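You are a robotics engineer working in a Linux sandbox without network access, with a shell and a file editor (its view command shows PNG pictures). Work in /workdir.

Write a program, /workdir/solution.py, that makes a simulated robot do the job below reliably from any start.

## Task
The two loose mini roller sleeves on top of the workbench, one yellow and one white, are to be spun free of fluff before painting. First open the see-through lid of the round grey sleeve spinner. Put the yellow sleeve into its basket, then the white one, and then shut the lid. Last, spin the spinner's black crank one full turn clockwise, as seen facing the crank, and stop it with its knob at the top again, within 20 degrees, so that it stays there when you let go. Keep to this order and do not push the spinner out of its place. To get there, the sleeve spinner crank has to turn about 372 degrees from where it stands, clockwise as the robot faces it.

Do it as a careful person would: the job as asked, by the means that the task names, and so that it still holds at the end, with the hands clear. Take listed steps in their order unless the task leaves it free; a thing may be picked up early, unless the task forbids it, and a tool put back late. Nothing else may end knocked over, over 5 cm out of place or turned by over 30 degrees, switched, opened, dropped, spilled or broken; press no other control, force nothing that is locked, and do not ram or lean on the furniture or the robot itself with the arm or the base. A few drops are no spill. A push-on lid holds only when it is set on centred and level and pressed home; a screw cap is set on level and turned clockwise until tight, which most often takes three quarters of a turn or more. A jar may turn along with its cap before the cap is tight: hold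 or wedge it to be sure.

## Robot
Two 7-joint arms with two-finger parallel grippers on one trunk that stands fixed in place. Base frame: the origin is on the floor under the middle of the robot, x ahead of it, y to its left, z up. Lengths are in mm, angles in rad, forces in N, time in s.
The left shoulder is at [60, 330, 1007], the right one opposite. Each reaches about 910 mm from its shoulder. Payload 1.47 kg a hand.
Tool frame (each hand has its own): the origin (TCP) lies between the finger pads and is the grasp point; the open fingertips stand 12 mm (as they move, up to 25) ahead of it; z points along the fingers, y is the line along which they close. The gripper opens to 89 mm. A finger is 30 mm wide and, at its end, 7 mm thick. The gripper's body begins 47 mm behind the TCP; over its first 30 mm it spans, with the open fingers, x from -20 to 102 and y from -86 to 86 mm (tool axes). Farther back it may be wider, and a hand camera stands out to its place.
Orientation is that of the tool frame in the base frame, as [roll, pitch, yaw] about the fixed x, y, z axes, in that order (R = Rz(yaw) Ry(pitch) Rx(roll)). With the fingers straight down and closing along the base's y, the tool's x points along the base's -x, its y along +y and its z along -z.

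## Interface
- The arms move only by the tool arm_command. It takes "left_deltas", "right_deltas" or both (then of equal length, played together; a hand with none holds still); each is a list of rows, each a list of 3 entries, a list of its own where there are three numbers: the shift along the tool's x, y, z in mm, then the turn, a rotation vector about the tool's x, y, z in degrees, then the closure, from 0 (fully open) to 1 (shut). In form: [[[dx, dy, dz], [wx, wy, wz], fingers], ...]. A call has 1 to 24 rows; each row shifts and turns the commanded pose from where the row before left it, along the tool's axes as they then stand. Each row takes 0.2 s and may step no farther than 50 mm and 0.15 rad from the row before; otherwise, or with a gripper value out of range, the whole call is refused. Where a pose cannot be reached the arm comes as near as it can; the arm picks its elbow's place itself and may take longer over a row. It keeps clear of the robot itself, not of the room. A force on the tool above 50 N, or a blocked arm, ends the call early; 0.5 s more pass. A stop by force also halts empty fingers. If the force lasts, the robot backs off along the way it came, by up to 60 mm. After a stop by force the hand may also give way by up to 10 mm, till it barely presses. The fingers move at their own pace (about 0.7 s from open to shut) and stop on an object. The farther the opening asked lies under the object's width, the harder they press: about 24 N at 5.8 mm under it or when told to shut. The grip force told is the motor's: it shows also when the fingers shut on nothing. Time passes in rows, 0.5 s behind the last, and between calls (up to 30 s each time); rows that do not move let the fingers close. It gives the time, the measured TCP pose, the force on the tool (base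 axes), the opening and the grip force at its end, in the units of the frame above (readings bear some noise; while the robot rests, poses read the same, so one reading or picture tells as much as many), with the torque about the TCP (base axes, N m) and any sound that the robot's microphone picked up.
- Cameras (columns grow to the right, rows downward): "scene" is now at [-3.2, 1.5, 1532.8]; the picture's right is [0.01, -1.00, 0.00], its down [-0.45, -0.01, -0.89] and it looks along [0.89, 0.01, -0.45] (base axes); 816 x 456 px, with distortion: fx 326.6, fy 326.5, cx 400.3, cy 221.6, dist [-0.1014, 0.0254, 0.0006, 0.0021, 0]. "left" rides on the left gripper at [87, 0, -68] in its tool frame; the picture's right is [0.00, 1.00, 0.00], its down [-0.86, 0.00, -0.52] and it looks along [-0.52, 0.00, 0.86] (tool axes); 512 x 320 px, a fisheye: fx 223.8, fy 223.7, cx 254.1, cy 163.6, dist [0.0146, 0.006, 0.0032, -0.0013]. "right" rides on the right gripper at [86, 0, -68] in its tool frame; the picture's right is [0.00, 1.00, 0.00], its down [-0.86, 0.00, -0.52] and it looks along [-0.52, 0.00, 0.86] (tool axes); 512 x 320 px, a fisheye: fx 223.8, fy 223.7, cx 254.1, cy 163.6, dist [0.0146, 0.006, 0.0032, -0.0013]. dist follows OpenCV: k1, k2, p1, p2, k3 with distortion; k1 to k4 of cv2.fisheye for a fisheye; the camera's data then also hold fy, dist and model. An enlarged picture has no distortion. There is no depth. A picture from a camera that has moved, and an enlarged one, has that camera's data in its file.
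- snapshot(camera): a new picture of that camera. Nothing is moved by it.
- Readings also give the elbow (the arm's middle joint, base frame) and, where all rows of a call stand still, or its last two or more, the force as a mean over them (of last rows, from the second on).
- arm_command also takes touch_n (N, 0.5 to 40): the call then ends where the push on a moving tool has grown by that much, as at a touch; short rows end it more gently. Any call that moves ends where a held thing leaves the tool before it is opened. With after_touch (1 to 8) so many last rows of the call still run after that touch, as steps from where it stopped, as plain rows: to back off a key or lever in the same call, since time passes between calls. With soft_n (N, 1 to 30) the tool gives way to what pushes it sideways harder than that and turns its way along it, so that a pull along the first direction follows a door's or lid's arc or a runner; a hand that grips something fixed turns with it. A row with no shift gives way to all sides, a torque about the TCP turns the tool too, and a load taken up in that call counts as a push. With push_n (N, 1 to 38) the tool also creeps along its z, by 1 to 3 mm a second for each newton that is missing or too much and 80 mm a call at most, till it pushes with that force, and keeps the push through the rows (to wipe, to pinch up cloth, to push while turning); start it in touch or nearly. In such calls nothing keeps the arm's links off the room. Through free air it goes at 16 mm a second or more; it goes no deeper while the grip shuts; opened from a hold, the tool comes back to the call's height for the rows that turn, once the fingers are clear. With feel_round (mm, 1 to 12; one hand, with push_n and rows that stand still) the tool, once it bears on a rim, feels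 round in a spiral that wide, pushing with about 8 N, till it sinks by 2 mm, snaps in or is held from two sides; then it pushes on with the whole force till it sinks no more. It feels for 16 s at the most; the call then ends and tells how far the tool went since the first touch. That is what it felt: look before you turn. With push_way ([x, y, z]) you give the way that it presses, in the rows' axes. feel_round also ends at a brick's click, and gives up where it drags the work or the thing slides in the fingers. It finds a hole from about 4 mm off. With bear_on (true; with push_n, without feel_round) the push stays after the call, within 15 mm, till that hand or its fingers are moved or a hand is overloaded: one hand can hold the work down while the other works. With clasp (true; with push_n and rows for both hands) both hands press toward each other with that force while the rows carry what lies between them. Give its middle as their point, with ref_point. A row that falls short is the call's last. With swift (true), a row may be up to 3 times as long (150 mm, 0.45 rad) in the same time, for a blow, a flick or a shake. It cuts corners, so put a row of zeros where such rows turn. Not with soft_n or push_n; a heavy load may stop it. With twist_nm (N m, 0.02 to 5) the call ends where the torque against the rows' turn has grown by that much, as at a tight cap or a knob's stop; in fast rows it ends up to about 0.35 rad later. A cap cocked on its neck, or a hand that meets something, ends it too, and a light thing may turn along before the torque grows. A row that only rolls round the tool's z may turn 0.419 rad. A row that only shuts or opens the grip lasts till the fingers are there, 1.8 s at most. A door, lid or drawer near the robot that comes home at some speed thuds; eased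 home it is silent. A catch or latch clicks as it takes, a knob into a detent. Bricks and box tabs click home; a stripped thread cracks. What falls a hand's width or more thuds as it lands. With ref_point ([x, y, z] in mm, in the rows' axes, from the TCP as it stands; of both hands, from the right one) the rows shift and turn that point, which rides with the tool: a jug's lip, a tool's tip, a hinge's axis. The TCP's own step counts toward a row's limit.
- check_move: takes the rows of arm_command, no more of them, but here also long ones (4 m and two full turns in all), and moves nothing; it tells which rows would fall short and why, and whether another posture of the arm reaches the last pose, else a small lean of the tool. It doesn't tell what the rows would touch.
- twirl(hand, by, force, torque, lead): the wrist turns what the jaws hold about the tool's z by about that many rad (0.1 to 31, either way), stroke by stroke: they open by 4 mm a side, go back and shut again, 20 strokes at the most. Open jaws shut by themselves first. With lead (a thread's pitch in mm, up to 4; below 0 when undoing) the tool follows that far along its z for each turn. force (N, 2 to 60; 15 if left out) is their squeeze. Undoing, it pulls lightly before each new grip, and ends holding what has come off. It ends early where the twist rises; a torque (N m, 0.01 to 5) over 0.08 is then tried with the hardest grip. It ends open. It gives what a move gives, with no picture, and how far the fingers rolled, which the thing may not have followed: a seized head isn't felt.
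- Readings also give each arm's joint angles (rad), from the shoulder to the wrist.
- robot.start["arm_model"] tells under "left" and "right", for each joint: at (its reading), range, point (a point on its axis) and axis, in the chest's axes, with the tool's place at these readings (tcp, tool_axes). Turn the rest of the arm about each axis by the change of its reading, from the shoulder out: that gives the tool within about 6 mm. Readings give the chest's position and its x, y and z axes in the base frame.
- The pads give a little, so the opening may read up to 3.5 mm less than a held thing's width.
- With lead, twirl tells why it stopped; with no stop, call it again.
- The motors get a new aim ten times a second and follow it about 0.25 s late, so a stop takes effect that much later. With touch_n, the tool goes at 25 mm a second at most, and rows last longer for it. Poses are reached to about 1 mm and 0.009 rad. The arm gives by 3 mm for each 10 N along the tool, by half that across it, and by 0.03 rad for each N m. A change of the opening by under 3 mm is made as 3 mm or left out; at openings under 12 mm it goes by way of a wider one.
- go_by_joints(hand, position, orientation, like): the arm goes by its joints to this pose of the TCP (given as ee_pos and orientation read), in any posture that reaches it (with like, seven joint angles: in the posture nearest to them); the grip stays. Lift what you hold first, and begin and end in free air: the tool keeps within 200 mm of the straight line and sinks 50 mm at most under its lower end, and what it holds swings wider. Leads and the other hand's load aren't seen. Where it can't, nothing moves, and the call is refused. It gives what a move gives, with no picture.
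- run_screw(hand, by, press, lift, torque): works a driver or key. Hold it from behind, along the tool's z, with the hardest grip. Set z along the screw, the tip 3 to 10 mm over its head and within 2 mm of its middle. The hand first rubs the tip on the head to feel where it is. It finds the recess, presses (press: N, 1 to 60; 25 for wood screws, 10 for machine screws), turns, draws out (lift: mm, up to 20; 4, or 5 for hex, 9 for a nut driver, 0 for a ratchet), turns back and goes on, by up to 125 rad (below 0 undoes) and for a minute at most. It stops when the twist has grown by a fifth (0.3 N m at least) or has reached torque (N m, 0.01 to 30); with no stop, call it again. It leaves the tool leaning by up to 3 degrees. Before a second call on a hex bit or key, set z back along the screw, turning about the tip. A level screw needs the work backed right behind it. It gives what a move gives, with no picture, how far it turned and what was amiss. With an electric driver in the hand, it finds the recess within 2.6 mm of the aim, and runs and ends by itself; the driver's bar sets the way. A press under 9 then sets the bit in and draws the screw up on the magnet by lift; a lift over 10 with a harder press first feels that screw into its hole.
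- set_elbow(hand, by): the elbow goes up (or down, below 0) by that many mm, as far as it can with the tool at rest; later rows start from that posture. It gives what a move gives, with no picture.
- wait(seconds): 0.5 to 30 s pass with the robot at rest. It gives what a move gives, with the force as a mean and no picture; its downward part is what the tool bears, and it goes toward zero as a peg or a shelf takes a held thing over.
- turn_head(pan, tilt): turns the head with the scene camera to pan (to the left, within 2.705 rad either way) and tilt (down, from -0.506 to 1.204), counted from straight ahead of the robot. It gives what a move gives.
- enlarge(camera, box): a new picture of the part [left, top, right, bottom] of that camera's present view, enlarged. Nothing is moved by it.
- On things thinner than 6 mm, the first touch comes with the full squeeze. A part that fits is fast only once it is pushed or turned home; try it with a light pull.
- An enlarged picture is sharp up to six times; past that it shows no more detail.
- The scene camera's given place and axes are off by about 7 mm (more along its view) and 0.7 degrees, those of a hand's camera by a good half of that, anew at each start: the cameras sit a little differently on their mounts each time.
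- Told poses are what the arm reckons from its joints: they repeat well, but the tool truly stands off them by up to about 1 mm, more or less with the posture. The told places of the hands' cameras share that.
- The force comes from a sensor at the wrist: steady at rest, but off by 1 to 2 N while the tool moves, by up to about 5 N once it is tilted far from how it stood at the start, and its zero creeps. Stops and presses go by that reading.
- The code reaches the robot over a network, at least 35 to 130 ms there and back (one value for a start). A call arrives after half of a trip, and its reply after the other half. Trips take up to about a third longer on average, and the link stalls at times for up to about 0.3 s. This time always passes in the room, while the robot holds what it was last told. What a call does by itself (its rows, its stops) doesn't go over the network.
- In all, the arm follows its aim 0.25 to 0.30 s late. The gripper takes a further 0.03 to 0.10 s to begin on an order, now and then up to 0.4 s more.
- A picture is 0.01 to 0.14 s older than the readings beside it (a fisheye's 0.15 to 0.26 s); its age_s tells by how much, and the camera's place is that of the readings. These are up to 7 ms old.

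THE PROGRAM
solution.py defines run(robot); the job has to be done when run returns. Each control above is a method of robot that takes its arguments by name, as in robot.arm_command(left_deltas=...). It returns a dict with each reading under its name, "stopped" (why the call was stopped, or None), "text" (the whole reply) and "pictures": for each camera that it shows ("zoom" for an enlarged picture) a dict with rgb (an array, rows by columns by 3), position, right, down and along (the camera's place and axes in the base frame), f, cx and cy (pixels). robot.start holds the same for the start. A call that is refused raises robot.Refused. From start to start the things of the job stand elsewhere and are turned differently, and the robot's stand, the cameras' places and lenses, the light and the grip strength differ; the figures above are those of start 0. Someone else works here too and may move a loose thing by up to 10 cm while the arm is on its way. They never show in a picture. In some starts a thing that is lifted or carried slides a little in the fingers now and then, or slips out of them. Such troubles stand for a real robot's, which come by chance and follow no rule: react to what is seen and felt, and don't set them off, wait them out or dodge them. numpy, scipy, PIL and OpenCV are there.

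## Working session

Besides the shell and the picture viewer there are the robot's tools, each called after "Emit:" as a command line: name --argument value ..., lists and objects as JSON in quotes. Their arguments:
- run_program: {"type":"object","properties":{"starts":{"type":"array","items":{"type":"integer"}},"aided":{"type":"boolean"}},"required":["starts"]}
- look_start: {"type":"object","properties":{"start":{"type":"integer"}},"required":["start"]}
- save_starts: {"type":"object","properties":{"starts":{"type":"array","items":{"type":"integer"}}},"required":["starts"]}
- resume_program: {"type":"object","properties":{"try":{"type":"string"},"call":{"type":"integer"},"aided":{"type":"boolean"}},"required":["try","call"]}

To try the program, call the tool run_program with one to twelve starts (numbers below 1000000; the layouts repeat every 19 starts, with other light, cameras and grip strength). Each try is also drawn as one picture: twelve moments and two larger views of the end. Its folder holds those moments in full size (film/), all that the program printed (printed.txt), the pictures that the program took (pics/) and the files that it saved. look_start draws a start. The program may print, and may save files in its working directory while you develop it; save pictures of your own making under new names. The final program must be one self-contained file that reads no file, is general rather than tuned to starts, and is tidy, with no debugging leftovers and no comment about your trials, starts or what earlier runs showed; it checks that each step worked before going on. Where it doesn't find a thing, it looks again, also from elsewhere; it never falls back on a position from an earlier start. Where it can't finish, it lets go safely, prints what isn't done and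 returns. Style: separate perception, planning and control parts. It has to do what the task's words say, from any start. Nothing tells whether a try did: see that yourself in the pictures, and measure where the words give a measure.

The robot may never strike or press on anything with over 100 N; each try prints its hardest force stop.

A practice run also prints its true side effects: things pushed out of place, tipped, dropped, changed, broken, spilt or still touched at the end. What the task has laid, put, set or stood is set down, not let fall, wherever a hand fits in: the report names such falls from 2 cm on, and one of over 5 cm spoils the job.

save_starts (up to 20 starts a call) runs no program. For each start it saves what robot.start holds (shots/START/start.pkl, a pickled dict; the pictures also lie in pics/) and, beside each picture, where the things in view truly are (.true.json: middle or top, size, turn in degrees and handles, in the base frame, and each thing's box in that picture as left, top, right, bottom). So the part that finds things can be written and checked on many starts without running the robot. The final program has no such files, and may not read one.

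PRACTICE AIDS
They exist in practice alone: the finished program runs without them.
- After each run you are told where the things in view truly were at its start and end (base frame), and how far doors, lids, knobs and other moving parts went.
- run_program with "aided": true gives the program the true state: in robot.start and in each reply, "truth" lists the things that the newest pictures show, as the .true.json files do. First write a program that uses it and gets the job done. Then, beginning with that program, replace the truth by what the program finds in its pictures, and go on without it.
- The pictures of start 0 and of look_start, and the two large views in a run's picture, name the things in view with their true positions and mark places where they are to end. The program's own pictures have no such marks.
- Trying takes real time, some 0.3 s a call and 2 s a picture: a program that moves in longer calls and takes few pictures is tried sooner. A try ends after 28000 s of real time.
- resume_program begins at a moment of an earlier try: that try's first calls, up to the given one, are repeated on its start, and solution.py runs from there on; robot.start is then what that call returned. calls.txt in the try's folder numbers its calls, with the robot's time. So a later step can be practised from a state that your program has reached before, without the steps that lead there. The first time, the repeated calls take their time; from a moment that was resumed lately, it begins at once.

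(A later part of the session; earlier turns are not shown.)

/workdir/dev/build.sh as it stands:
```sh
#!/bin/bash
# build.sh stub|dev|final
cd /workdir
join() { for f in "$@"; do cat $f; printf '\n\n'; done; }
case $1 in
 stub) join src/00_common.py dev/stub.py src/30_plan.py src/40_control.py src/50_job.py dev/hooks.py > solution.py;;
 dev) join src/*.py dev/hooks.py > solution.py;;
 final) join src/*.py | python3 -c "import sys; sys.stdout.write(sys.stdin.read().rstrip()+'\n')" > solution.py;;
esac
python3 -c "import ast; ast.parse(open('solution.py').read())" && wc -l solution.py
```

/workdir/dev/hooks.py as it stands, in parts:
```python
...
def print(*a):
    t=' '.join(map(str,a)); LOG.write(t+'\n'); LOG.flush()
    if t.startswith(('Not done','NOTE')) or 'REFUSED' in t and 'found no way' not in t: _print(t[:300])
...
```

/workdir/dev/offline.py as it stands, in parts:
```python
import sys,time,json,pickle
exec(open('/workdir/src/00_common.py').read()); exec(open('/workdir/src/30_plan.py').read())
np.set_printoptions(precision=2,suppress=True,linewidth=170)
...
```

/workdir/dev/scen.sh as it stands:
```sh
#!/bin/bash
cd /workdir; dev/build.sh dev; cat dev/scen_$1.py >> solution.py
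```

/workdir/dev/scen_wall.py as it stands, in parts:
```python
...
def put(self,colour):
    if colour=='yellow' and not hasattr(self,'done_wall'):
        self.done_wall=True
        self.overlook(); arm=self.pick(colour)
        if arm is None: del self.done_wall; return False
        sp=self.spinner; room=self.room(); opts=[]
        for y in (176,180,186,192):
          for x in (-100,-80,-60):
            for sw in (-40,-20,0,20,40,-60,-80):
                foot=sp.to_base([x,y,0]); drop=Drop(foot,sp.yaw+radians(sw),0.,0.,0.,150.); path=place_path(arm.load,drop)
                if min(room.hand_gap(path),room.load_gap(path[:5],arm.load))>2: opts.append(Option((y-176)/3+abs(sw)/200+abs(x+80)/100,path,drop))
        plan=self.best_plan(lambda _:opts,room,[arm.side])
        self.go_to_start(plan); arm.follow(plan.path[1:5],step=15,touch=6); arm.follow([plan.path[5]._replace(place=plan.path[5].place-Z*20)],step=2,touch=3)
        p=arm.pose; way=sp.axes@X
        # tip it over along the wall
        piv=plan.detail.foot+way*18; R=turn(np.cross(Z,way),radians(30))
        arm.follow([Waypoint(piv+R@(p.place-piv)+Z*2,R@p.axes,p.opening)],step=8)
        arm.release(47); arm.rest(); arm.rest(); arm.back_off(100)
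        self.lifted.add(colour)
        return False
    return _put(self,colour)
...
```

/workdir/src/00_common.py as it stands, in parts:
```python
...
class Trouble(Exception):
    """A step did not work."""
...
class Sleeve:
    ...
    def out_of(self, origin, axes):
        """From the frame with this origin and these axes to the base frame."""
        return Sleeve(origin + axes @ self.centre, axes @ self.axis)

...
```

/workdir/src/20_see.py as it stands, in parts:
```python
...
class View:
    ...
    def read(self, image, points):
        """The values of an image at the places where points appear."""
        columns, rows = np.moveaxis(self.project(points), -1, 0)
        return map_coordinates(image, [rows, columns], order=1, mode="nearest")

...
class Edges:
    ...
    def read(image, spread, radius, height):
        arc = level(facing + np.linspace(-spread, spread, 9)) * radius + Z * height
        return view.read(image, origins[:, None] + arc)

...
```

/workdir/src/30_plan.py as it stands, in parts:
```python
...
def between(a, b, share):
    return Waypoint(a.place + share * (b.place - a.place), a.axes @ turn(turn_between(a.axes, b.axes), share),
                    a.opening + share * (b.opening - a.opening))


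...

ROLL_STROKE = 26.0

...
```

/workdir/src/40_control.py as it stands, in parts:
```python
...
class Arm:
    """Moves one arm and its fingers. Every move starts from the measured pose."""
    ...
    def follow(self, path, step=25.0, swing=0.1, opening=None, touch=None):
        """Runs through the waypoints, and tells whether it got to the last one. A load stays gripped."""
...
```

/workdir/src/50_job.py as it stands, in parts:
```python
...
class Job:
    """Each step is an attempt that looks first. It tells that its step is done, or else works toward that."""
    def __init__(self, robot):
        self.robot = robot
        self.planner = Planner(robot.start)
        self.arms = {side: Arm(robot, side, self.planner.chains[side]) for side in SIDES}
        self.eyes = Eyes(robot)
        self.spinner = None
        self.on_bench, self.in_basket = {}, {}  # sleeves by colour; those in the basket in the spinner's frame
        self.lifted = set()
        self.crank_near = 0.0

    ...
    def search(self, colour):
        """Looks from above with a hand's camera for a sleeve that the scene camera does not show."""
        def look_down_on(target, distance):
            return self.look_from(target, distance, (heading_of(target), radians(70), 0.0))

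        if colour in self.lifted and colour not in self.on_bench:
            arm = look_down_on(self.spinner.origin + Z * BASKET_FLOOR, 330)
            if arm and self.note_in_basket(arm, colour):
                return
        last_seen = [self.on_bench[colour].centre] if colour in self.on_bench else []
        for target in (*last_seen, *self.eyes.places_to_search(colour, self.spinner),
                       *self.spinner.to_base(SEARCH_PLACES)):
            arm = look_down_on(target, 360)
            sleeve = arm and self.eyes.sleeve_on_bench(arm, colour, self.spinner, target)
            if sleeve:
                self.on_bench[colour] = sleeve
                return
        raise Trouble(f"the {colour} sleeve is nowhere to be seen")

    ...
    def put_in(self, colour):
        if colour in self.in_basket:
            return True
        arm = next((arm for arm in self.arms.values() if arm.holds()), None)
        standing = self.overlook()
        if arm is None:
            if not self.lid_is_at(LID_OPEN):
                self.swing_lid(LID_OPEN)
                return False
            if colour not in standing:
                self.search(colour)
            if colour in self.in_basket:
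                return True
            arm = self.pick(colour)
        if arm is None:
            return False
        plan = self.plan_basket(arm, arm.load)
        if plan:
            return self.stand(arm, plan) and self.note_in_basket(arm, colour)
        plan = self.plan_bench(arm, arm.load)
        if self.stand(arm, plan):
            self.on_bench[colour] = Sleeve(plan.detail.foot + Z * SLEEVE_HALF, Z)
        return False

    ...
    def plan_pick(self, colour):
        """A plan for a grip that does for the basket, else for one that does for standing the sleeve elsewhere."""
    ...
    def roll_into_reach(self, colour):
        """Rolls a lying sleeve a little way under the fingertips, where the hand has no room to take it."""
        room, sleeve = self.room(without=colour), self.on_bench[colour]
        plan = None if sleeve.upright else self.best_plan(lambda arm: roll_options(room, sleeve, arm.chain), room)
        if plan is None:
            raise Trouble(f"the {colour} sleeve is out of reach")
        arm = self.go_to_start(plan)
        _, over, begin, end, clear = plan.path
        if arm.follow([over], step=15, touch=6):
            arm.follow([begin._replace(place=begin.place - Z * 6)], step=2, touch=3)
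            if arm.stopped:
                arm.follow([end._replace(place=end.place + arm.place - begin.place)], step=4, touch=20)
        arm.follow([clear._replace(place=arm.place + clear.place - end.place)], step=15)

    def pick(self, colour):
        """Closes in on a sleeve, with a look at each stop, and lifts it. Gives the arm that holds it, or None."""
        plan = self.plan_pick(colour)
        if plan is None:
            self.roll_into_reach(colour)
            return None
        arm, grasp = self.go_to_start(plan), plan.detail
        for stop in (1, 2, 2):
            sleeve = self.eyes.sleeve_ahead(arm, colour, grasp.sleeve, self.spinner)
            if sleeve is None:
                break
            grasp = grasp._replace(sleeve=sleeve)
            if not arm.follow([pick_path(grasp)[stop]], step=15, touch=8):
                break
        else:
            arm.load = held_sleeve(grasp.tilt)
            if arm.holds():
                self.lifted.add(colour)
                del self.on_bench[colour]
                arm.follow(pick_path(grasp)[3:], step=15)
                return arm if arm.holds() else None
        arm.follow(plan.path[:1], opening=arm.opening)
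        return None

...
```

View /workdir/runs/023_start0/film.png

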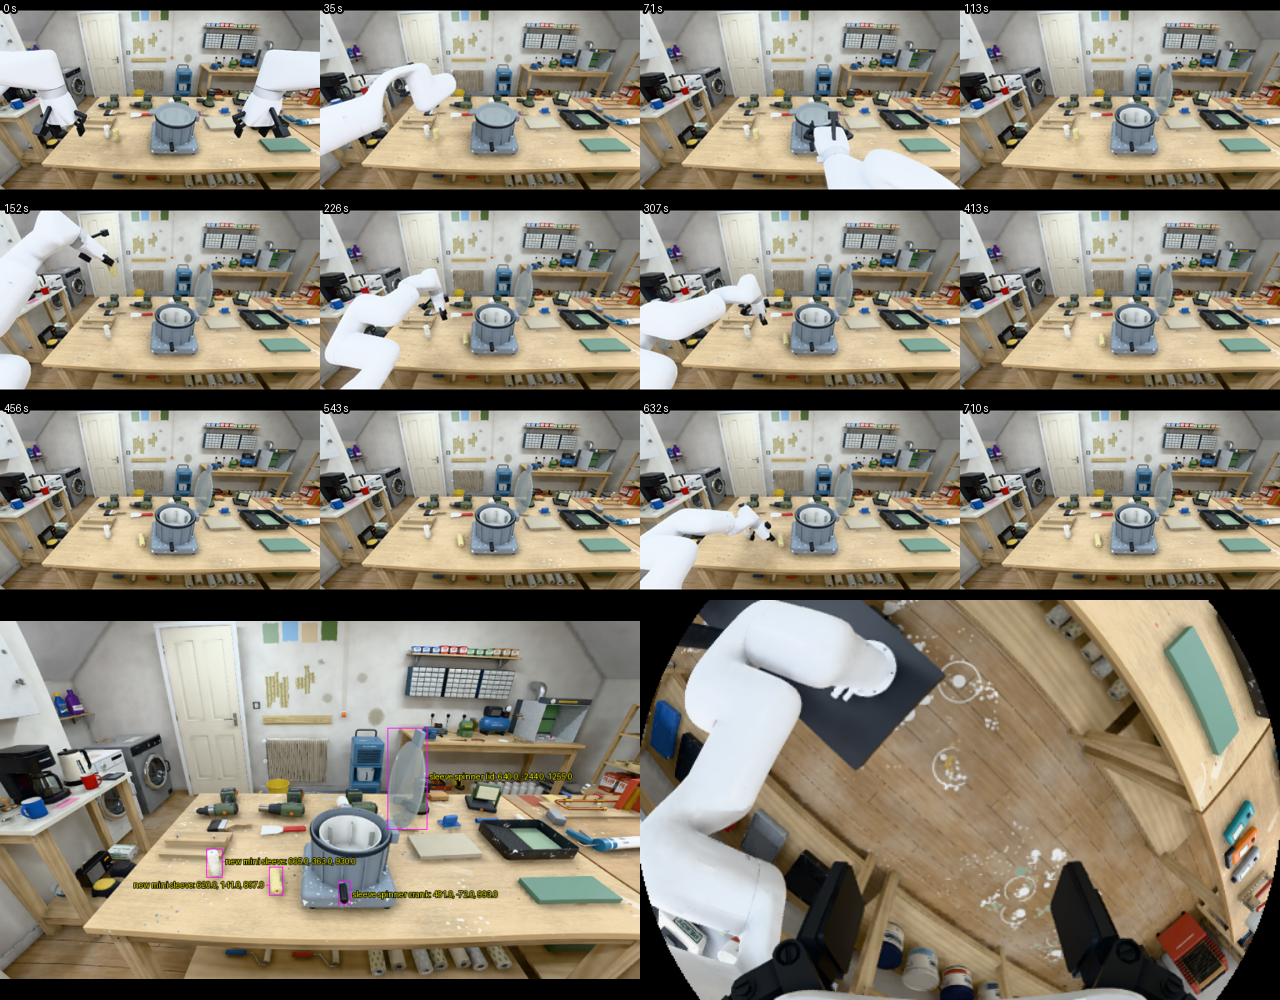

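```bash
cd /workdir && grep -nE "roll_into_reach|PLAN|sleeve_on_bench|sleeve_ahead|= pick|FIT.*yellow|standing_sleeve \['yellow" runs/023_start0/log.txt | grep -vE "go_by_joints|glide|snapshot|wait |None \[|go_to_start" | cut -c1-200 | tail -n +75 | cut -d: -f2- | head -90
```

```text
250 t=None cpu=34 enlarge enlarge<best_sleeve<sleeve_on_bench<g<search<g lid96.7 sl[626, 115, 897]t90 sl[665, 363, 930]t0 crank168.0 sp[640, -95, 994]y-180.0
   FIT left yellow [625.26 113.87 898.54] [0.97 0.23 0.  ] 1.49
  = sleeve_on_bench ['yellow'] Sleeve(centre=array([625.26, 113.87, 898.54]), axis=array([0.97, 0.23, 0.  ]))
257 t=355.7 cpu=35 arm_command follow<roll_into_reach<g<pick<g<put_in l p=[626.1, 108.5, 954.5] F=[-0.2, -0.1, 0.1] w=0.0 q=[0.17 0.41 0.18 1.58 0.09 1.07 2.11]
258 t=358.1 cpu=35 arm_command follow<roll_into_reach<g<pick<g<put_in l p=[626.9, 108.7, 941.7] F=[0.2, 0.3, 0.3] w=0.0 q=[0.18 0.42 0.18 1.59 0.08 1.04 2.1 ] STOPPED stopped in row 9 (left hand):
259 t=361.3 cpu=35 arm_command follow<roll_into_reach<g<pick<g<put_in l p=[614.6, 159.2, 936.9] F=[0.2, -0.1, 0.4] w=0.0 q=[0.11 0.33 0.16 1.74 0.12 0.99 2.01]
260 t=362.6 cpu=35 arm_command follow<roll_into_reach<g<pick<g<put_in l p=[614.6, 159.6, 976.4] F=[-0.3, 0.0, 0.0] w=0.0 q=[0.1  0.3  0.16 1.66 0.13 1.11 2.  ]
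  = roll_into_reach ['yellow'] None
  = pick ['yellow'] None
   FIT scene yellow [594.67 106.86 930.54] [0. 0. 1.] 0.9
   FIT scene yellow [1293.31  180.02  930.54] [0. 0. 1.] 0.23
   FIT scene yellow [613.26 111.35 930.54] [0. 0. 1.] 0.67
  = standing_sleeve ['yellow'] None
279 t=None cpu=38 enlarge enlarge<sleeve_on_bench<g<search<g<put_in lid96.7 sl[626, 115, 897]t90 sl[665, 363, 930]t0 crank168.0 sp[640, -95, 994]y-180.0
280 t=None cpu=38 enlarge enlarge<best_sleeve<sleeve_on_bench<g<search<g lid96.7 sl[626, 115, 897]t90 sl[665, 363, 930]t0 crank168.0 sp[640, -95, 994]y-180.0
   FIT left yellow [626.73 113.92 898.54] [0.97 0.23 0.  ] 1.56
  = sleeve_on_bench ['yellow'] Sleeve(centre=array([626.73, 113.92, 898.54]), axis=array([0.97, 0.23, 0.  ]))
287 t=398.4 cpu=39 arm_command follow<roll_into_reach<g<pick<g<put_in l p=[629.8, 100.7, 952.6] F=[0.0, 0.1, 0.2] w=0.0 q=[ 0.81  0.58 -0.59  1.39  0.32  1.27  2.01]
288 t=400.9 cpu=39 arm_command follow<roll_into_reach<g<pick<g<put_in l p=[630.0, 101.1, 938.6] F=[0.2, 0.2, 0.3] w=0.0 q=[ 0.81  0.58 -0.58  1.42  0.33  1.24  2.  ] STOPPED stopped in row 9 (left
289 t=404.3 cpu=39 arm_command follow<roll_into_reach<g<pick<g<put_in l p=[618.2, 151.7, 939.9] F=[0.2, 0.0, 0.6] w=0.0 q=[ 0.79  0.48 -0.61  1.57  0.29  1.19  1.94]
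290 t=405.5 cpu=39 arm_command follow<roll_into_reach<g<pick<g<put_in l p=[618.4, 152.5, 979.4] F=[-0.1, 0.4, 0.0] w=0.0 q=[ 0.79  0.46 -0.62  1.48  0.27  1.29  1.95]
  = roll_into_reach ['yellow'] None
  = pick ['yellow'] None
   FIT scene yellow [594.69 107.07 930.54] [0. 0. 1.] 0.92
   FIT scene yellow [1293.95  180.03  930.54] [0. 0. 1.] 0.22
   FIT scene yellow [613.33 111.28 930.54] [0. 0. 1.] 0.67
  = standing_sleeve ['yellow'] None
309 t=None cpu=42 enlarge enlarge<sleeve_on_bench<g<search<g<put_in lid96.7 sl[626, 115, 897]t90 sl[665, 363, 930]t0 crank168.0 sp[640, -95, 994]y-180.0
310 t=None cpu=42 enlarge enlarge<best_sleeve<sleeve_on_bench<g<search<g lid96.7 sl[626, 115, 897]t90 sl[665, 363, 930]t0 crank168.0 sp[640, -95, 994]y-180.0
   FIT left yellow [625.84 113.22 898.54] [0.97 0.24 0.  ] 1.23
  = sleeve_on_bench ['yellow'] Sleeve(centre=array([625.84, 113.22, 898.54]), axis=array([0.97, 0.24, 0.  ]))
318 t=440.7 cpu=43 arm_command follow<roll_into_reach<g<pick<g<put_in l p=[623.6, 122.8, 953.2] F=[-0.3, 0.1, -0.1] w=0.0 q=[ 0.53  0.32 -0.37  1.8   0.74  0.95  1.59]
319 t=443.0 cpu=43 arm_command follow<roll_into_reach<g<pick<g<put_in l p=[623.1, 122.9, 940.5] F=[-0.3, -0.1, -0.3] w=0.0 q=[ 0.53  0.33 -0.36  1.81  0.76  0.92  1.57] STOPPED stopped in row 9 (l
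320 t=446.2 cpu=43 arm_command follow<roll_into_reach<g<pick<g<put_in l p=[611.9, 169.7, 928.3] F=[-0.3, 0.1, -0.1] w=0.0 q=[ 0.47  0.29 -0.38  1.9   0.77  0.93  1.46]
321 t=447.4 cpu=43 arm_command follow<roll_into_reach<g<pick<g<put_in l p=[611.4, 169.5, 968.3] F=[-0.3, -0.1, 0.1] w=0.0 q=[ 0.48  0.24 -0.39  1.86  0.7   0.99  1.55]
  = roll_into_reach ['yellow'] None
  = pick ['yellow'] None
   FIT scene yellow [594.73 107.06 930.54] [0. 0. 1.] 0.92
   FIT scene yellow [1294.34  179.96  930.54] [0. 0. 1.] 0.23
   FIT scene yellow [613.09 111.41 930.54] [0. 0. 1.] 0.67
  = standing_sleeve ['yellow'] None
340 t=None cpu=46 enlarge enlarge<sleeve_on_bench<g<search<g<put_in lid96.7 sl[626, 115, 897]t90 sl[665, 363, 930]t0 crank168.0 sp[640, -95, 994]y-180.0
341 t=None cpu=46 enlarge enlarge<best_sleeve<sleeve_on_bench<g<search<g lid96.7 sl[626, 115, 897]t90 sl[665, 363, 930]t0 crank168.0 sp[640, -95, 994]y-180.0
   FIT left yellow [626.89 113.43 898.54] [0.97 0.23 0.  ] 1.49
  = sleeve_on_bench ['yellow'] Sleeve(centre=array([626.89, 113.43, 898.54]), axis=array([0.97, 0.23, 0.  ]))
348 t=482.2 cpu=48 arm_command follow<roll_into_reach<g<pick<g<put_in l p=[617.9, 98.4, 953.7] F=[-0.2, -0.2, 0.1] w=0.0 q=[ 0.94  0.25 -0.51  1.96 -0.39  0.59  2.58]
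349 t=485.0 cpu=48 arm_command follow<roll_into_reach<g<pick<g<put_in l p=[617.9, 97.6, 937.9] F=[-0.2, -0.3, 0.4] w=0.0 q=[ 0.98  0.28 -0.55  1.98 -0.37  0.55  2.56] STOPPED stopped in row 10 (le
350 t=488.2 cpu=48 arm_command follow<roll_into_reach<g<pick<g<put_in l p=[606.1, 148.4, 937.9] F=[-0.4, -0.4, 0.2] w=0.0 q=[ 0.96  0.17 -0.59  2.12 -0.44  0.49  2.54]
351 t=489.4 cpu=48 arm_command follow<roll_into_reach<g<pick<g<put_in l p=[606.0, 148.9, 978.4] F=[-0.3, -0.4, 0.1] w=0.0 q=[ 0.96  0.1  -0.58  2.07 -0.43  0.59  2.51]
  = roll_into_reach ['yellow'] None
  = pick ['yellow'] None
   FIT scene yellow [582.14 103.58 930.54] [0. 0. 1.] 0.91
   FIT scene yellow [1285.01  174.25  930.54] [0. 0. 1.] 0.24
   FIT scene yellow [1332.1   267.21  930.54] [0. 0. 1.] 0.39
  = standing_sleeve ['yellow'] None
371 t=None cpu=50 enlarge enlarge<sleeve_on_bench<g<search<g<put_in lid96.7 sl[626, 113, 898]t90 sl[665, 363, 930]t0 crank168.0 sp[640, -95, 994]y-180.0
372 t=None cpu=50 enlarge enlarge<best_sleeve<sleeve_on_bench<g<search<g lid96.7 sl[626, 113, 898]t90 sl[665, 363, 930]t0 crank168.0 sp[640, -95, 994]y-180.0
   FIT left yellow [621.59 111.68 898.54] [0.97 0.23 0.  ] 1.14
373 t=None cpu=51 enlarge enlarge<best_sleeve<sleeve_on_bench<g<search<g lid96.7 sl[626, 113, 898]t90 sl[665, 363, 930]t0 crank168.0 sp[640, -95, 994]y-180.0
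   FIT left yellow [599.73  71.68 898.54] [-0.34  0.94  0.  ] 0.42
374 t=None cpu=51 enlarge enlarge<best_sleeve<sleeve_on_bench<g<search<g lid96.7 sl[626, 113, 898]t90 sl[665, 363, 930]t0 crank168.0 sp[640, -95, 994]y-180.0
   FIT left yellow [577.09 112.25 930.54] [0. 0. 1.] 0.45
375 t=None cpu=51 enlarge enlarge<best_sleeve<sleeve_on_bench<g<search<g lid96.7 sl[626, 113, 898]t90 sl[665, 363, 930]t0 crank168.0 sp[640, -95, 994]y-180.0
   FIT left yellow [623.25 116.84 930.54] [0. 0. 1.] 0.27
  = sleeve_on_bench ['yellow'] Sleeve(centre=array([621.59, 111.68, 898.54]), axis=array([0.97, 0.23, 0.  ]))
383 t=526.8 cpu=52 arm_command follow<roll_into_reach<g<pick<g<put_in l p=[601.5, 105.6, 949.1] F=[-0.8, -0.6, -0.2] w=0.0 q=[ 0.45  0.12  0.03  2.22 -1.99  0.5  -2.02]
384 t=529.5 cpu=52 arm_command follow<roll_into_reach<g<pick<g<put_in l p=[601.1, 105.3, 935.8] F=[-0.7, -0.8, -0.4] w=0.0 q=[ 0.44  0.14  0.03  2.22 -2.06  0.51 -1.95] STOPPED stopped in row 10 (
385 t=532.7 cpu=52 arm_command follow<roll_into_reach<g<pick<g<put_in l p=[589.8, 154.4, 926.8] F=[-0.5, -0.9, -0.4] w=0.0 q=[ 0.39  0.08 -0.01  2.32 -2.24  0.47 -1.81]
386 t=533.9 cpu=52 arm_command follow<roll_into_reach<g<pick<g<put_in l p=[590.3, 154.4, 967.2] F=[-1.0, -0.7, -0.9] w=0.0 q=[ 0.38 -0.   -0.02  2.31 -2.07  0.4  -2.01]
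  = roll_into_reach ['yellow'] None
  = pick ['yellow'] None
   FIT scene yellow [592.7  115.71 930.54] [0. 0. 1.] 1.02
   FIT scene yellow [1294.02  179.89  930.54] [0. 0. 1.] 0.25
   FIT scene yellow [1332.08  267.32  930.54] [0. 0. 1.] 0.39
  = standing_sleeve ['yellow'] Sleeve(centre=array([592.7 , 115.71, 930.54]), axis=array([0., 0., 1.]))
PLAN left 1.59 (30, array([ 0.93, -0.37, -0.  ]), 70.0, array([592.7 , 115.71, 930.54]), array([0., 0., 1.])) [ 0.4  -0.22 -0.01  2.22 -0.01  0.61  0.  ] [ 0.4   0.03 -0.02  2.21  0.    0.38 -0.  
405 t=None cpu=62 enlarge enlarge<sleeve_ahead<g<pick<g<put_in lid96.7 sl[624, 124, 898]t90 sl[665, 363, 930]t0 crank168.0 sp[640, -95, 994]y-180.0
   FIT left yellow [592.2  116.38 930.54] [0. 0. 1.] 0.82
  = sleeve_ahead ['yellow'] None
NOTE sleeve_ahead ['yellow'] None
  = pick ['yellow'] None
   FIT scene yellow [592.73 115.76 930.54] [0. 0. 1.] 1.0
   FIT scene yellow [1293.84  180.33  930.54] [0. 0. 1.] 0.21
   FIT scene yellow [1332.07  267.03  930.54] [0. 0. 1.] 0.39
  = standing_sleeve ['yellow'] Sleeve(centre=array([592.73, 115.76, 930.54]), axis=array([0., 0., 1.]))
PLAN left 2.59 (30, array([ 0.93, -0.37, -0.  ]), 70.0, array([592.73, 115.76, 930.54]), array([0., 0., 1.])) [ 0.33 -0.22  0.05  2.22  0.02  0.61 -0.01] [ 0.32  0.03  0.06  2.21 -0.    0.38  0.  
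425 t=None cpu=71 enlarge enlarge<sleeve_ahead<g<pick<g<put_in lid96.7 sl[624, 124, 898]t90 sl[665, 363, 930]t0 crank168.0 sp[640, -95, 994]y-180.0
   FIT left yellow [592.56 115.48 930.54] [0. 0. 1.] 0.84
  = sleeve_ahead ['yellow'] None
NOTE sleeve_ahead ['yellow'] None
```

```bash
cd /workdir && python3 - <<'EOF'
def edit(p,pairs):
    s=open(p).read()
    for a,b in pairs:
        assert s.count(a)==1,(p,a,s.count(a)); s=s.replace(a,b)
    open(p,'w').write(s)
edit('src/50_job.py',[
("        self.lifted = set()\n","        self.handled = set()  # the colours that a hand has gone for\n"),
("if colour in self.lifted and","if colour in self.handled and"),
("                self.lifted.add(colour)\n",""),
("        plan = self.plan_pick(colour)\n","        self.handled.add(colour)\n        plan = self.plan_pick(colour)\n"),
("            if colour not in standing:\n","            if colour in self.handled or colour not in standing:\n"),
('''"""Looks from above with a hand's camera for a sleeve that the scene camera does not show."""''',
 '''"""Looks for a sleeve from above, where one that lies end on to the robot cannot pass for one that stands."""'''),
('''                arm.follow([end._replace(place=end.place + arm.place - begin.place)], step=4, touch=20)
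''','''                pressed = arm.place - Z * ROLL_PRESS - begin.place
                arm.follow([w._replace(place=w.place + pressed) for w in (begin, end)], step=4, touch=25)
'''),
])
edit('src/30_plan.py',[("ROLL_STROKE = 26.0","ROLL_STROKE, ROLL_PRESS = 26.0, 3.0")])
edit('dev/scen_wall.py',[("        self.lifted.add(colour)\n","")])
EOF
dev/scen.sh wall
```

```text
1952 solution.py
```

Emit:
run_program --starts '[0,18]' --aided true

```text
start 0: the program ran to its end; ended at 407 s after 299 calls; force stops 0; side effects: none; picture: runs/024_start0/film.png
truly, at the start (base frame, mm): sleeve spinner lid middle [640.0, -89.0, 1112.0], turned to -0.0 degrees (shut 0.0, open 100.0); new mini sleeve middle [632.0, 286.0, 930.0], turned 51.0 degrees; new mini sleeve middle [665.0, 363.0, 930.0], turned 146.0 degrees; sleeve spinner crank middle [481.0, -72.0, 993.0], turned to 168.0 degrees (shut 0.0, open 360.0); sleeve spinner basket middle [640.0, -100.0, 1014.0], turned to 1008.0 degrees (shut 0.0, open 360.0)
truly, at the end (base frame, mm): sleeve spinner lid middle [640.0, -242.0, 1256.0], turned to 96.2 degrees (shut 0.0, open 100.0); new mini sleeve middle [662.0, -120.0, 1027.0], turned 120.0 degrees; sleeve spinner basket top [640.0, -100.0, 977.0], turned 108.0 degrees; new mini sleeve middle [665.0, 363.0, 930.0], turned 146.0 degrees; sleeve spinner crank middle [481.0, -72.0, 993.0], turned to 167.9 degrees (shut 0.0, open 360.0); sleeve spinner basket middle [640.0, -100.0, 1014.0], turned to 1007.6 degrees (shut 0.0, open 360.0); sleeve spinner middle [640.0, -95.0, 994.0], turned -180.0 degrees
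truly, parts that move: sleeve spinner lid turns from 0 (shut) to 100 (open) degrees: -0 at the start, -0 to 96.2 on the way, 96.2 at the end; sleeve spinner crank turns from 0 (shut) to 360 (open) degrees: 168 at the start, 167.9 to 168 on the way, 167.9 at the end; sleeve spinner basket turns from 0 (shut) to 360 (open) degrees: 1008 at the start, 1007.6 to 1008 on the way, 1007.6 at the end; sleeve spinner basket turns from 0 (shut) to 360 (open) degrees: 1008 at the start, 1007.6 to 1008 on the way, 1007.6 at the end; batten frame left screw shank slides from 0 (shut) to 12 (open) mm: 0 at the start, 0 to 0 on the way, 0 at the end; batten frame right screw shank slides from 0 (shut) to 12 (open) mm: 0 at the start, 0 to 0 on the way, 0 at the end; batten frame left screw turns from 0 (shut) to 1440 (open) degrees: -0 at the start, -0 to -0 on the way, -0 at the end; batten frame right screw turns from 0 (shut) to 1440 (open) degrees: -0 at the start, -0 to -0 on the way, -0 at the end
NOTE search ('yellow',)
NOTE pick ['yellow'] None
NOTE search ('yellow',)
NOTE pick ['yellow'] None
NOTE search ('yellow',)
NOTE search ('yellow',)
NOTE calls 299 t 407.0 cpu 41

start 18: the program ran to its end; ended at 440 s after 316 calls; force stops 0; side effects: none; picture: runs/024_start18/film.png
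truly, at the start (base frame, mm): sleeve spinner lid middle [586.0, 390.0, 1112.0], turned to -0.0 degrees (shut 0.0, open 100.0); new mini sleeve middle [320.0, 643.0, 930.0], turned -100.0 degrees; new mini sleeve middle [213.0, 514.0, 930.0], turned -130.0 degrees; sleeve spinner crank middle [462.0, 289.0, 993.0], turned to 168.0 degrees (shut 0.0, open 360.0); sleeve spinner basket middle [594.0, 382.0, 1014.0], turned to 1008.0 degrees (shut 0.0, open 360.0); sleeve spinner middle [590.0, 385.0, 994.0], turned -135.0 degrees
truly, at the end (base frame, mm): sleeve spinner lid middle [695.0, 281.0, 1256.0], turned to 96.2 degrees (shut 0.0, open 100.0); new mini sleeve middle [620.0, 384.0, 1027.0], turned -48.0 degrees; sleeve spinner basket top [594.0, 382.0, 977.0], turned 153.0 degrees; new mini sleeve middle [213.0, 514.0, 930.0], turned -130.0 degrees; sleeve spinner crank middle [462.0, 289.0, 993.0], turned to 167.9 degrees (shut 0.0, open 360.0); sleeve spinner basket middle [594.0, 382.0, 1014.0], turned to 1007.6 degrees (shut 0.0, open 360.0); sleeve spinner middle [590.0, 385.0, 994.0], turned -135.0 degrees
truly, parts that move: sleeve spinner lid turns from 0 (shut) to 100 (open) degrees: -0 at the start, -0 to 96.2 on the way, 96.2 at the end; sleeve spinner crank turns from 0 (shut) to 360 (open) degrees: 168 at the start, 167.9 to 168 on the way, 167.9 at the end; sleeve spinner basket turns from 0 (shut) to 360 (open) degrees: 1008 at the start, 1007.6 to 1008 on the way, 1007.6 at the end; sleeve spinner basket turns from 0 (shut) to 360 (open) degrees: 1008 at the start, 1007.6 to 1008 on the way, 1007.6 at the end; batten frame left screw turns from 0 (shut) to 1440 (open) degrees: -0 at the start, -0 to -0 on the way, -0 at the end; batten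 frame left screw shank slides from 0 (shut) to 12 (open) mm: 0 at the start, 0 to 0 on the way, 0 at the end; batten frame right screw turns from 0 (shut) to 1440 (open) degrees: -0 at the start, -0 to -0 on the way, -0 at the end; batten frame right screw shank slides from 0 (shut) to 12 (open) mm: 0 at the start, 0 to 0 on the way, 0 at the end
NOTE sleeve_in_basket ['yellow'] None
NOTE search ('yellow',)
NOTE pick ['yellow'] None
NOTE search ('yellow',)
NOTE pick ['yellow'] None
NOTE search ('yellow',)
NOTE search ('yellow',)
NOTE calls 316 t 439.7 cpu 40
```

```bash
cd /workdir && cat > dev/scen_slip.py <<'EOF'

# scenario: each sleeve falls once, at a random moment
_pick=Job.pick
def pick(self,colour):
    if not hasattr(self,'rng'):
        self.rng=np.random.default_rng(int(np.asarray(self.robot.start['pictures']['scene']['rgb']).sum())); self.fell=set()
    arm=_pick(self,colour)
    if arm and colour not in self.fell:
        self.fell.add(colour); arm.countdown=self.rng.choice([0,0,0,0,0,1,2,3]); arm.share=self.rng.uniform(0.05,1)
    return arm
Job.pick=pick
_follow=Arm.follow
def due(a):
    if a.load is None or getattr(a,'countdown',-1)<0: return False
    a.countdown-=1; return a.countdown<0
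def drop(a):
    l=a.load; c=l.out_of(a.place,a.axes); print('NOTE drop from',c.centre.round(),c.axis); a.load=None; _follow(a,[a.pose]*3,opening=42.); a.load=l; a.stopped='the held thing left'
def follow(a,path,*k,**kw):
    if np.linalg.norm(path[-1].place-a.place)>20 and due(a):
        _follow(a,[between(a.pose,path[0],a.share)],*k,**kw); drop(a); return False
    return _follow(a,path,*k,**kw)
Arm.follow=follow
_gtp=Arm.go_to_posture
def gtp(a,j):
    _gtp(a,j)
    if due(a): drop(a); raise Trouble('held thing')
Arm.go_to_posture=gtp
_print0=_print
def _print(t,*k):
    if not t.startswith(('NOTE search','NOTE sleeve_in_basket')): _print0(t,*k)
EOF
dev/scen.sh slip
```

```text
1952 solution.py
```

Emit:
run_program --starts '[1,2,3,4,5,6]' --aided true

```text
start 1: the program ran to its end; ended at 444 s after 327 calls; force stops 0; side effects: none; picture: runs/025_start1/film.png
truly, at the start (base frame, mm): sleeve spinner lid middle [640.0, -139.0, 1112.0], turned to -0.0 degrees (shut 0.0, open 100.0); new mini sleeve middle [779.0, 144.0, 930.0], turned -166.0 degrees; new mini sleeve middle [478.0, 107.0, 930.0], turned -115.0 degrees; sleeve spinner crank middle [481.0, -122.0, 993.0], turned to 168.0 degrees (shut 0.0, open 360.0); sleeve spinner basket middle [640.0, -150.0, 1014.0], turned to 1008.0 degrees (shut 0.0, open 360.0)
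truly, at the end (base frame, mm): sleeve spinner lid middle [640.0, -139.0, 1112.0], turned to -0.0 degrees (shut 0.0, open 100.0); new mini sleeve middle [670.0, -135.0, 1027.0], turned -109.0 degrees; new mini sleeve middle [612.0, -167.0, 1027.0], turned -57.0 degrees; sleeve spinner crank middle [481.0, -130.0, 993.0], turned to 539.3 degrees (shut 0.0, open 360.0)
truly, parts that move: sleeve spinner lid turns from 0 (shut) to 100 (open) degrees: -0 at the start, -0 to 97.2 on the way, -0 at the end; sleeve spinner crank turns from 0 (shut) to 360 (open) degrees: 168 at the start, 167.9 to 539.3 on the way, 539.3 at the end; sleeve spinner basket turns from 0 (shut) to 360 (open) degrees: 1008 at the start, 1007.3 to 3236 on the way, 3236 at the end; sleeve spinner basket turns from 0 (shut) to 360 (open) degrees: 1008 at the start, 1007.3 to 1008 on the way, 1007.3 at the end; heat gun switch slides from 0 (shut) to 14 (open) mm: 0 at the start, 0 to 0 on the way, 0 at the end; cordless driver direction switch slides from 0 (shut) to 14 (open) mm: 0 at the start, 0 to 0 on the way, 0 at the end; batten frame left screw turns from 0 (shut) to 1440 (open) degrees: -0 at the start, -0 to -0 on the way, -0 at the end; batten frame left screw shank slides from 0 (shut) to 12 (open) mm: 0 at the start, 0 to 0 on the way, 0 at the end
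NOTE drop from [ 757.  149. 1094.] [ 0.01 -0.    1.  ]
NOTE drop from [ 582. -103. 1204.] [-0.15  0.08  0.98]
NOTE calls 327 t 442.9 cpu 46

start 2: the program ran to its end; ended at 495 s after 359 calls; force stops 0; side effects: none; picture: runs/025_start2/film.png
truly, at the start (base frame, mm): sleeve spinner lid middle [690.0, -139.0, 1112.0], turned to -0.0 degrees (shut 0.0, open 100.0); new mini sleeve middle [619.0, 325.0, 930.0], turned 135.0 degrees; new mini sleeve middle [821.0, 180.0, 930.0], turned 32.0 degrees; sleeve spinner crank middle [531.0, -122.0, 993.0], turned to 168.0 degrees (shut 0.0, open 360.0)
truly, at the end (base frame, mm): sleeve spinner lid middle [690.0, -139.0, 1112.0], turned to -0.0 degrees (shut 0.0, open 100.0); new mini sleeve middle [717.0, -153.0, 1027.0], turned 160.0 degrees; new mini sleeve middle [664.0, -154.0, 1027.0], turned 50.0 degrees; sleeve spinner crank middle [531.0, -126.0, 993.0], turned to 534.0 degrees (shut 0.0, open 360.0)
truly, parts that move: sleeve spinner lid turns from 0 (shut) to 100 (open) degrees: -0 at the start, -0 to 95.9 on the way, -0 at the end; sleeve spinner crank turns from 0 (shut) to 360 (open) degrees: 168 at the start, 167.9 to 534 on the way, 534 at the end; sleeve spinner basket turns from 0 (shut) to 360 (open) degrees: 1008 at the start, 1007.5 to 3203.9 on the way, 3203.9 at the end; sleeve spinner basket turns from 0 (shut) to 360 (open) degrees: 1008 at the start, 1007.7 to 1008 on the way, 1007.7 at the end; batten frame left screw turns from 0 (shut) to 1440 (open) degrees: -0 at the start, -0 to -0 on the way, -0 at the end; batten frame left screw shank slides from 0 (shut) to 12 (open) mm: 0 at the start, 0 to 0 on the way, 0 at the end; batten frame right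 screw turns from 0 (shut) to 1440 (open) degrees: -0 at the start, -0 to -0 on the way, -0 at the end; batten frame right screw shank slides from 0 (shut) to 12 (open) mm: 0 at the start, 0 to 0 on the way, 0 at the end
NOTE drop from [ 603.  -38. 1423.] [-0.24 -0.32  0.92]
NOTE drop from [ 769.  185. 1042.] [-0. -0.  1.]
NOTE calls 359 t 494.3 cpu 47

start 3: the program ran to its end; ended at 1004 s after 883 calls; force stops 0; side effects: new mini sleeve on the floor; picture: runs/025_start3/film.png
truly, at the start (base frame, mm): sleeve spinner lid middle [640.0, -139.0, 1112.0], turned to -0.0 degrees (shut 0.0, open 100.0); new mini sleeve middle [454.0, -21.0, 930.0], turned 21.0 degrees; new mini sleeve middle [787.0, 264.0, 930.0], turned 173.0 degrees; sleeve spinner crank middle [481.0, -122.0, 993.0], turned to 168.0 degrees (shut 0.0, open 360.0); sleeve spinner basket middle [640.0, -150.0, 1014.0], turned to 1008.0 degrees (shut 0.0, open 360.0)
truly, at the end (base frame, mm): sleeve spinner lid middle [640.0, -292.0, 1256.0], turned to 96.1 degrees (shut 0.0, open 100.0); new mini sleeve middle [660.0, -171.0, 1027.0], turned -119.0 degrees; new mini sleeve middle [365.0, -152.0, 18.0], turned 39.0 degrees; sleeve spinner crank middle [481.0, -122.0, 993.0], turned to 167.9 degrees (shut 0.0, open 360.0)
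truly, parts that move: sleeve spinner lid turns from 0 (shut) to 100 (open) degrees: -0 at the start, -0 to 96.1 on the way, 96.1 at the end; sleeve spinner crank turns from 0 (shut) to 360 (open) degrees: 168 at the start, 167.9 to 168 on the way, 167.9 at the end; sleeve spinner basket turns from 0 (shut) to 360 (open) degrees: 1008 at the start, 1007.4 to 1008 on the way, 1007.5 at the end; sleeve spinner basket turns from 0 (shut) to 360 (open) degrees: 1008 at the start, 1007.5 to 1008 on the way, 1007.5 at the end; heat gun switch slides from 0 (shut) to 14 (open) mm: 0 at the start, 0 to 0 on the way, 0 at the end; batten frame left screw turns from 0 (shut) to 1440 (open) degrees: -0 at the start, -0 to -0 on the way, -0 at the end; batten frame left screw shank slides from 0 (shut) to 12 (open) mm: 0 at the start, 0 to 0 on the way, 0 at the end; batten frame right screw turns from 0 (shut) to 1440 (open) degrees: -0 at the start, -0 to -0 on the way, -0 at the end
NOTE drop from [ 454.  -22. 1147.] [0. 0. 1.]
NOTE drop from [ 591.  -56. 1298.] [-0.24  0.18  0.95]
NOTE trouble in search the white sleeve is nowhere to be seen
NOTE trouble in put_in the white sleeve is nowhere to be seen
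NOTE trouble in search the white sleeve is nowhere to be seen
NOTE trouble in put_in the white sleeve is nowhere to be seen
NOTE trouble in search the white sleeve is nowhere to be seen
NOTE trouble in put_in the white sleeve is nowhere to be seen
NOTE trouble in search the white sleeve is nowhere to be seen
NOTE trouble in put_in the white sleeve is nowhere to be seen
Not done: putting the white sleeve in, shutting the lid, turning the crank. Reason: the white sleeve is nowhere to be seen.
NOTE calls 883 t 1003.8 cpu 112

start 4: the program ran to its end; ended at 821 s after 676 calls; force stops 0; side effects: none; picture: runs/025_start4/film.png
truly, at the start (base frame, mm): sleeve spinner lid middle [640.0, -39.0, 1112.0], turned to -0.0 degrees (shut 0.0, open 100.0); new mini sleeve middle [534.0, 398.0, 930.0], turned 107.0 degrees; new mini sleeve middle [648.0, 239.0, 930.0], turned 4.0 degrees; sleeve spinner crank middle [481.0, -22.0, 993.0], turned to 168.0 degrees (shut 0.0, open 360.0)
truly, at the end (base frame, mm): sleeve spinner lid middle [640.0, -192.0, 1256.0], turned to 96.2 degrees (shut 0.0, open 100.0); new mini sleeve middle [628.0, -31.0, 1027.0], turned 78.0 degrees; new mini sleeve middle [651.0, 170.0, 897.0], turned 11.0 degrees; sleeve spinner crank middle [481.0, -22.0, 993.0], turned to 168.0 degrees (shut 0.0, open 360.0)
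truly, parts that move: sleeve spinner lid turns from 0 (shut) to 100 (open) degrees: -0 at the start, -0 to 96.2 on the way, 96.2 at the end; sleeve spinner crank turns from 0 (shut) to 360 (open) degrees: 168 at the start, 168 to 168 on the way, 168 at the end; sleeve spinner basket turns from 0 (shut) to 360 (open) degrees: 1008 at the start, 1007.8 to 1008 on the way, 1007.8 at the end; sleeve spinner basket turns from 0 (shut) to 360 (open) degrees: 1008 at the start, 1007.8 to 1008 on the way, 1007.8 at the end; batten frame left screw turns from 0 (shut) to 1440 (open) degrees: -0 at the start, -0 to -0 on the way, -0 at the end; batten frame left screw shank slides from 0 (shut) to 12 (open) mm: 0 at the start, 0 to 0 on the way, 0 at the end; batten frame right screw turns from 0 (shut) to 1440 (open) degrees: -0 at the start, -0 to -0 on the way, -0 at the end; batten frame right screw shank slides from 0 (shut) to 12 (open) mm: 0 at the start, 0 to 0 on the way, 0 at the end
NOTE drop from [ 628.  -29. 1205.] [ 0. -0.  1.]
NOTE drop from [ 649.  241. 1154.] [ 0.01 -0.    1.  ]
NOTE sleeve_ahead ['white'] None
NOTE pick ['white'] None
NOTE sleeve_ahead ['white'] None
NOTE pick ['white'] None
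NOTE sleeve_ahead ['white'] None
NOTE pick ['white'] None
NOTE sleeve_ahead ['white'] None
NOTE pick ['white'] None
NOTE sleeve_ahead ['white'] None
NOTE pick ['white'] None
NOTE sleeve_ahead ['white'] None
NOTE pick ['white'] None
NOTE sleeve_ahead ['white'] None
NOTE pick ['white'] None
NOTE sleeve_ahead ['white'] None
NOTE pick ['white'] None
NOTE sleeve_ahead ['white'] None
NOTE pick ['white'] None
NOTE sleeve_ahead ['white'] None
NOTE pick ['white'] None
NOTE sleeve_ahead ['white'] None
NOTE pick ['white'] None
NOTE sleeve_ahead ['white'] None
NOTE pick ['white'] None
NOTE sleeve_ahead ['white'] None
NOTE pick ['white'] None
Not done: putting the white sleeve in, shutting the lid, turning the crank. Reason: the attempts did not lead to it.
NOTE calls 676 t 820.9 cpu 87

start 5: the program ran to its end; ended at 465 s after 340 calls; force stops 0; side effects: none; picture: runs/025_start5/film.png
truly, at the start (base frame, mm): sleeve spinner lid middle [640.0, -139.0, 1112.0], turned to -0.0 degrees (shut 0.0, open 100.0); new mini sleeve middle [521.0, 205.0, 930.0], turned -97.0 degrees; new mini sleeve middle [727.0, 88.0, 930.0], turned -14.0 degrees; sleeve spinner crank middle [481.0, -122.0, 993.0], turned to 168.0 degrees (shut 0.0, open 360.0); sleeve spinner basket middle [640.0, -150.0, 1014.0], turned to 1008.0 degrees (shut 0.0, open 360.0)
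truly, at the end (base frame, mm): sleeve spinner lid middle [640.0, -139.0, 1112.0], turned to -0.0 degrees (shut 0.0, open 100.0); new mini sleeve middle [671.0, -142.0, 1027.0], turned -61.0 degrees; new mini sleeve middle [622.0, -152.0, 1027.0], turned 19.0 degrees; sleeve spinner crank middle [481.0, -128.0, 993.0], turned to 536.6 degrees (shut 0.0, open 360.0)
truly, parts that move: sleeve spinner lid turns from 0 (shut) to 100 (open) degrees: -0 at the start, -0 to 96.6 on the way, -0 at the end; sleeve spinner crank turns from 0 (shut) to 360 (open) degrees: 168 at the start, 167.9 to 536.6 on the way, 536.6 at the end; sleeve spinner basket turns from 0 (shut) to 360 (open) degrees: 1008 at the start, 1007.2 to 3219.8 on the way, 3219.8 at the end; sleeve spinner basket turns from 0 (shut) to 360 (open) degrees: 1008 at the start, 1007.2 to 1008 on the way, 1007.2 at the end; batten frame left screw turns from 0 (shut) to 1440 (open) degrees: -0 at the start, -0 to -0 on the way, -0 at the end; batten frame left screw shank slides from 0 (shut) to 12 (open) mm: 0 at the start, 0 to 0 on the way, 0 at the end; heat gun switch slides from 0 (shut) to 14 (open) mm: 0 at the start, 0 to 0 on the way, 0 at the end; batten frame right screw shank slides from 0 (shut) to 12 (open) mm: 0 at the start, 0 to 0 on the way, 0 at the end
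NOTE drop from [514. 196. 998.] [ 0. -0.  1.]
NOTE drop from [ 715.  114. 1032.] [-0.  0.  1.]
NOTE calls 340 t 464.2 cpu 58

start 6: the program ran to its end; ended at 455 s after 324 calls; force stops 0; side effects: none; picture: runs/025_start6/film.png
truly, at the start (base frame, mm): sleeve spinner lid middle [640.0, -89.0, 1112.0], turned to -0.0 degrees (shut 0.0, open 100.0); new mini sleeve middle [774.0, 181.0, 930.0], turned 173.0 degrees; new mini sleeve middle [638.0, 235.0, 930.0], turned 123.0 degrees; sleeve spinner crank middle [481.0, -72.0, 993.0], turned to 168.0 degrees (shut 0.0, open 360.0); sleeve spinner basket middle [640.0, -100.0, 1014.0], turned to 1008.0 degrees (shut 0.0, open 360.0)
truly, at the end (base frame, mm): sleeve spinner lid middle [640.0, -89.0, 1112.0], turned to -0.0 degrees (shut 0.0, open 100.0); new mini sleeve middle [665.0, -84.0, 1027.0], turned 104.0 degrees; new mini sleeve middle [617.0, -105.0, 1030.0], turned 175.0 degrees; sleeve spinner crank middle [481.0, -80.0, 993.0], turned to 539.6 degrees (shut 0.0, open 360.0)
truly, parts that move: sleeve spinner lid turns from 0 (shut) to 100 (open) degrees: -0 at the start, -0 to 96.3 on the way, -0 at the end; sleeve spinner crank turns from 0 (shut) to 360 (open) degrees: 168 at the start, 167.9 to 539.6 on the way, 539.6 at the end; sleeve spinner basket turns from 0 (shut) to 360 (open) degrees: 1008 at the start, 1007.6 to 3237.8 on the way, 3237.8 at the end; sleeve spinner basket turns from 0 (shut) to 360 (open) degrees: 1008 at the start, 1007.3 to 1008 on the way, 1007.6 at the end; batten frame left screw shank slides from 0 (shut) to 12 (open) mm: 0 at the start, 0 to 0 on the way, 0 at the end; heat gun switch slides from 0 (shut) to 14 (open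) mm: 0 at the start, 0 to 0 on the way, 0 at the end; batten frame left screw turns from 0 (shut) to 1440 (open) degrees: -0 at the start, -0 to -0 on the way, -0 at the end; batten frame right screw turns from 0 (shut) to 1440 (open) degrees: -0 at the start, -0 to -0 on the way, -0 at the end
NOTE drop from [ 755.  341. 1149.] [-0.04  0.03  1.  ]
NOTE drop from [ 612.  -49. 1219.] [-0.15  0.09  0.98]
NOTE calls 324 t 453.7 cpu 46
```

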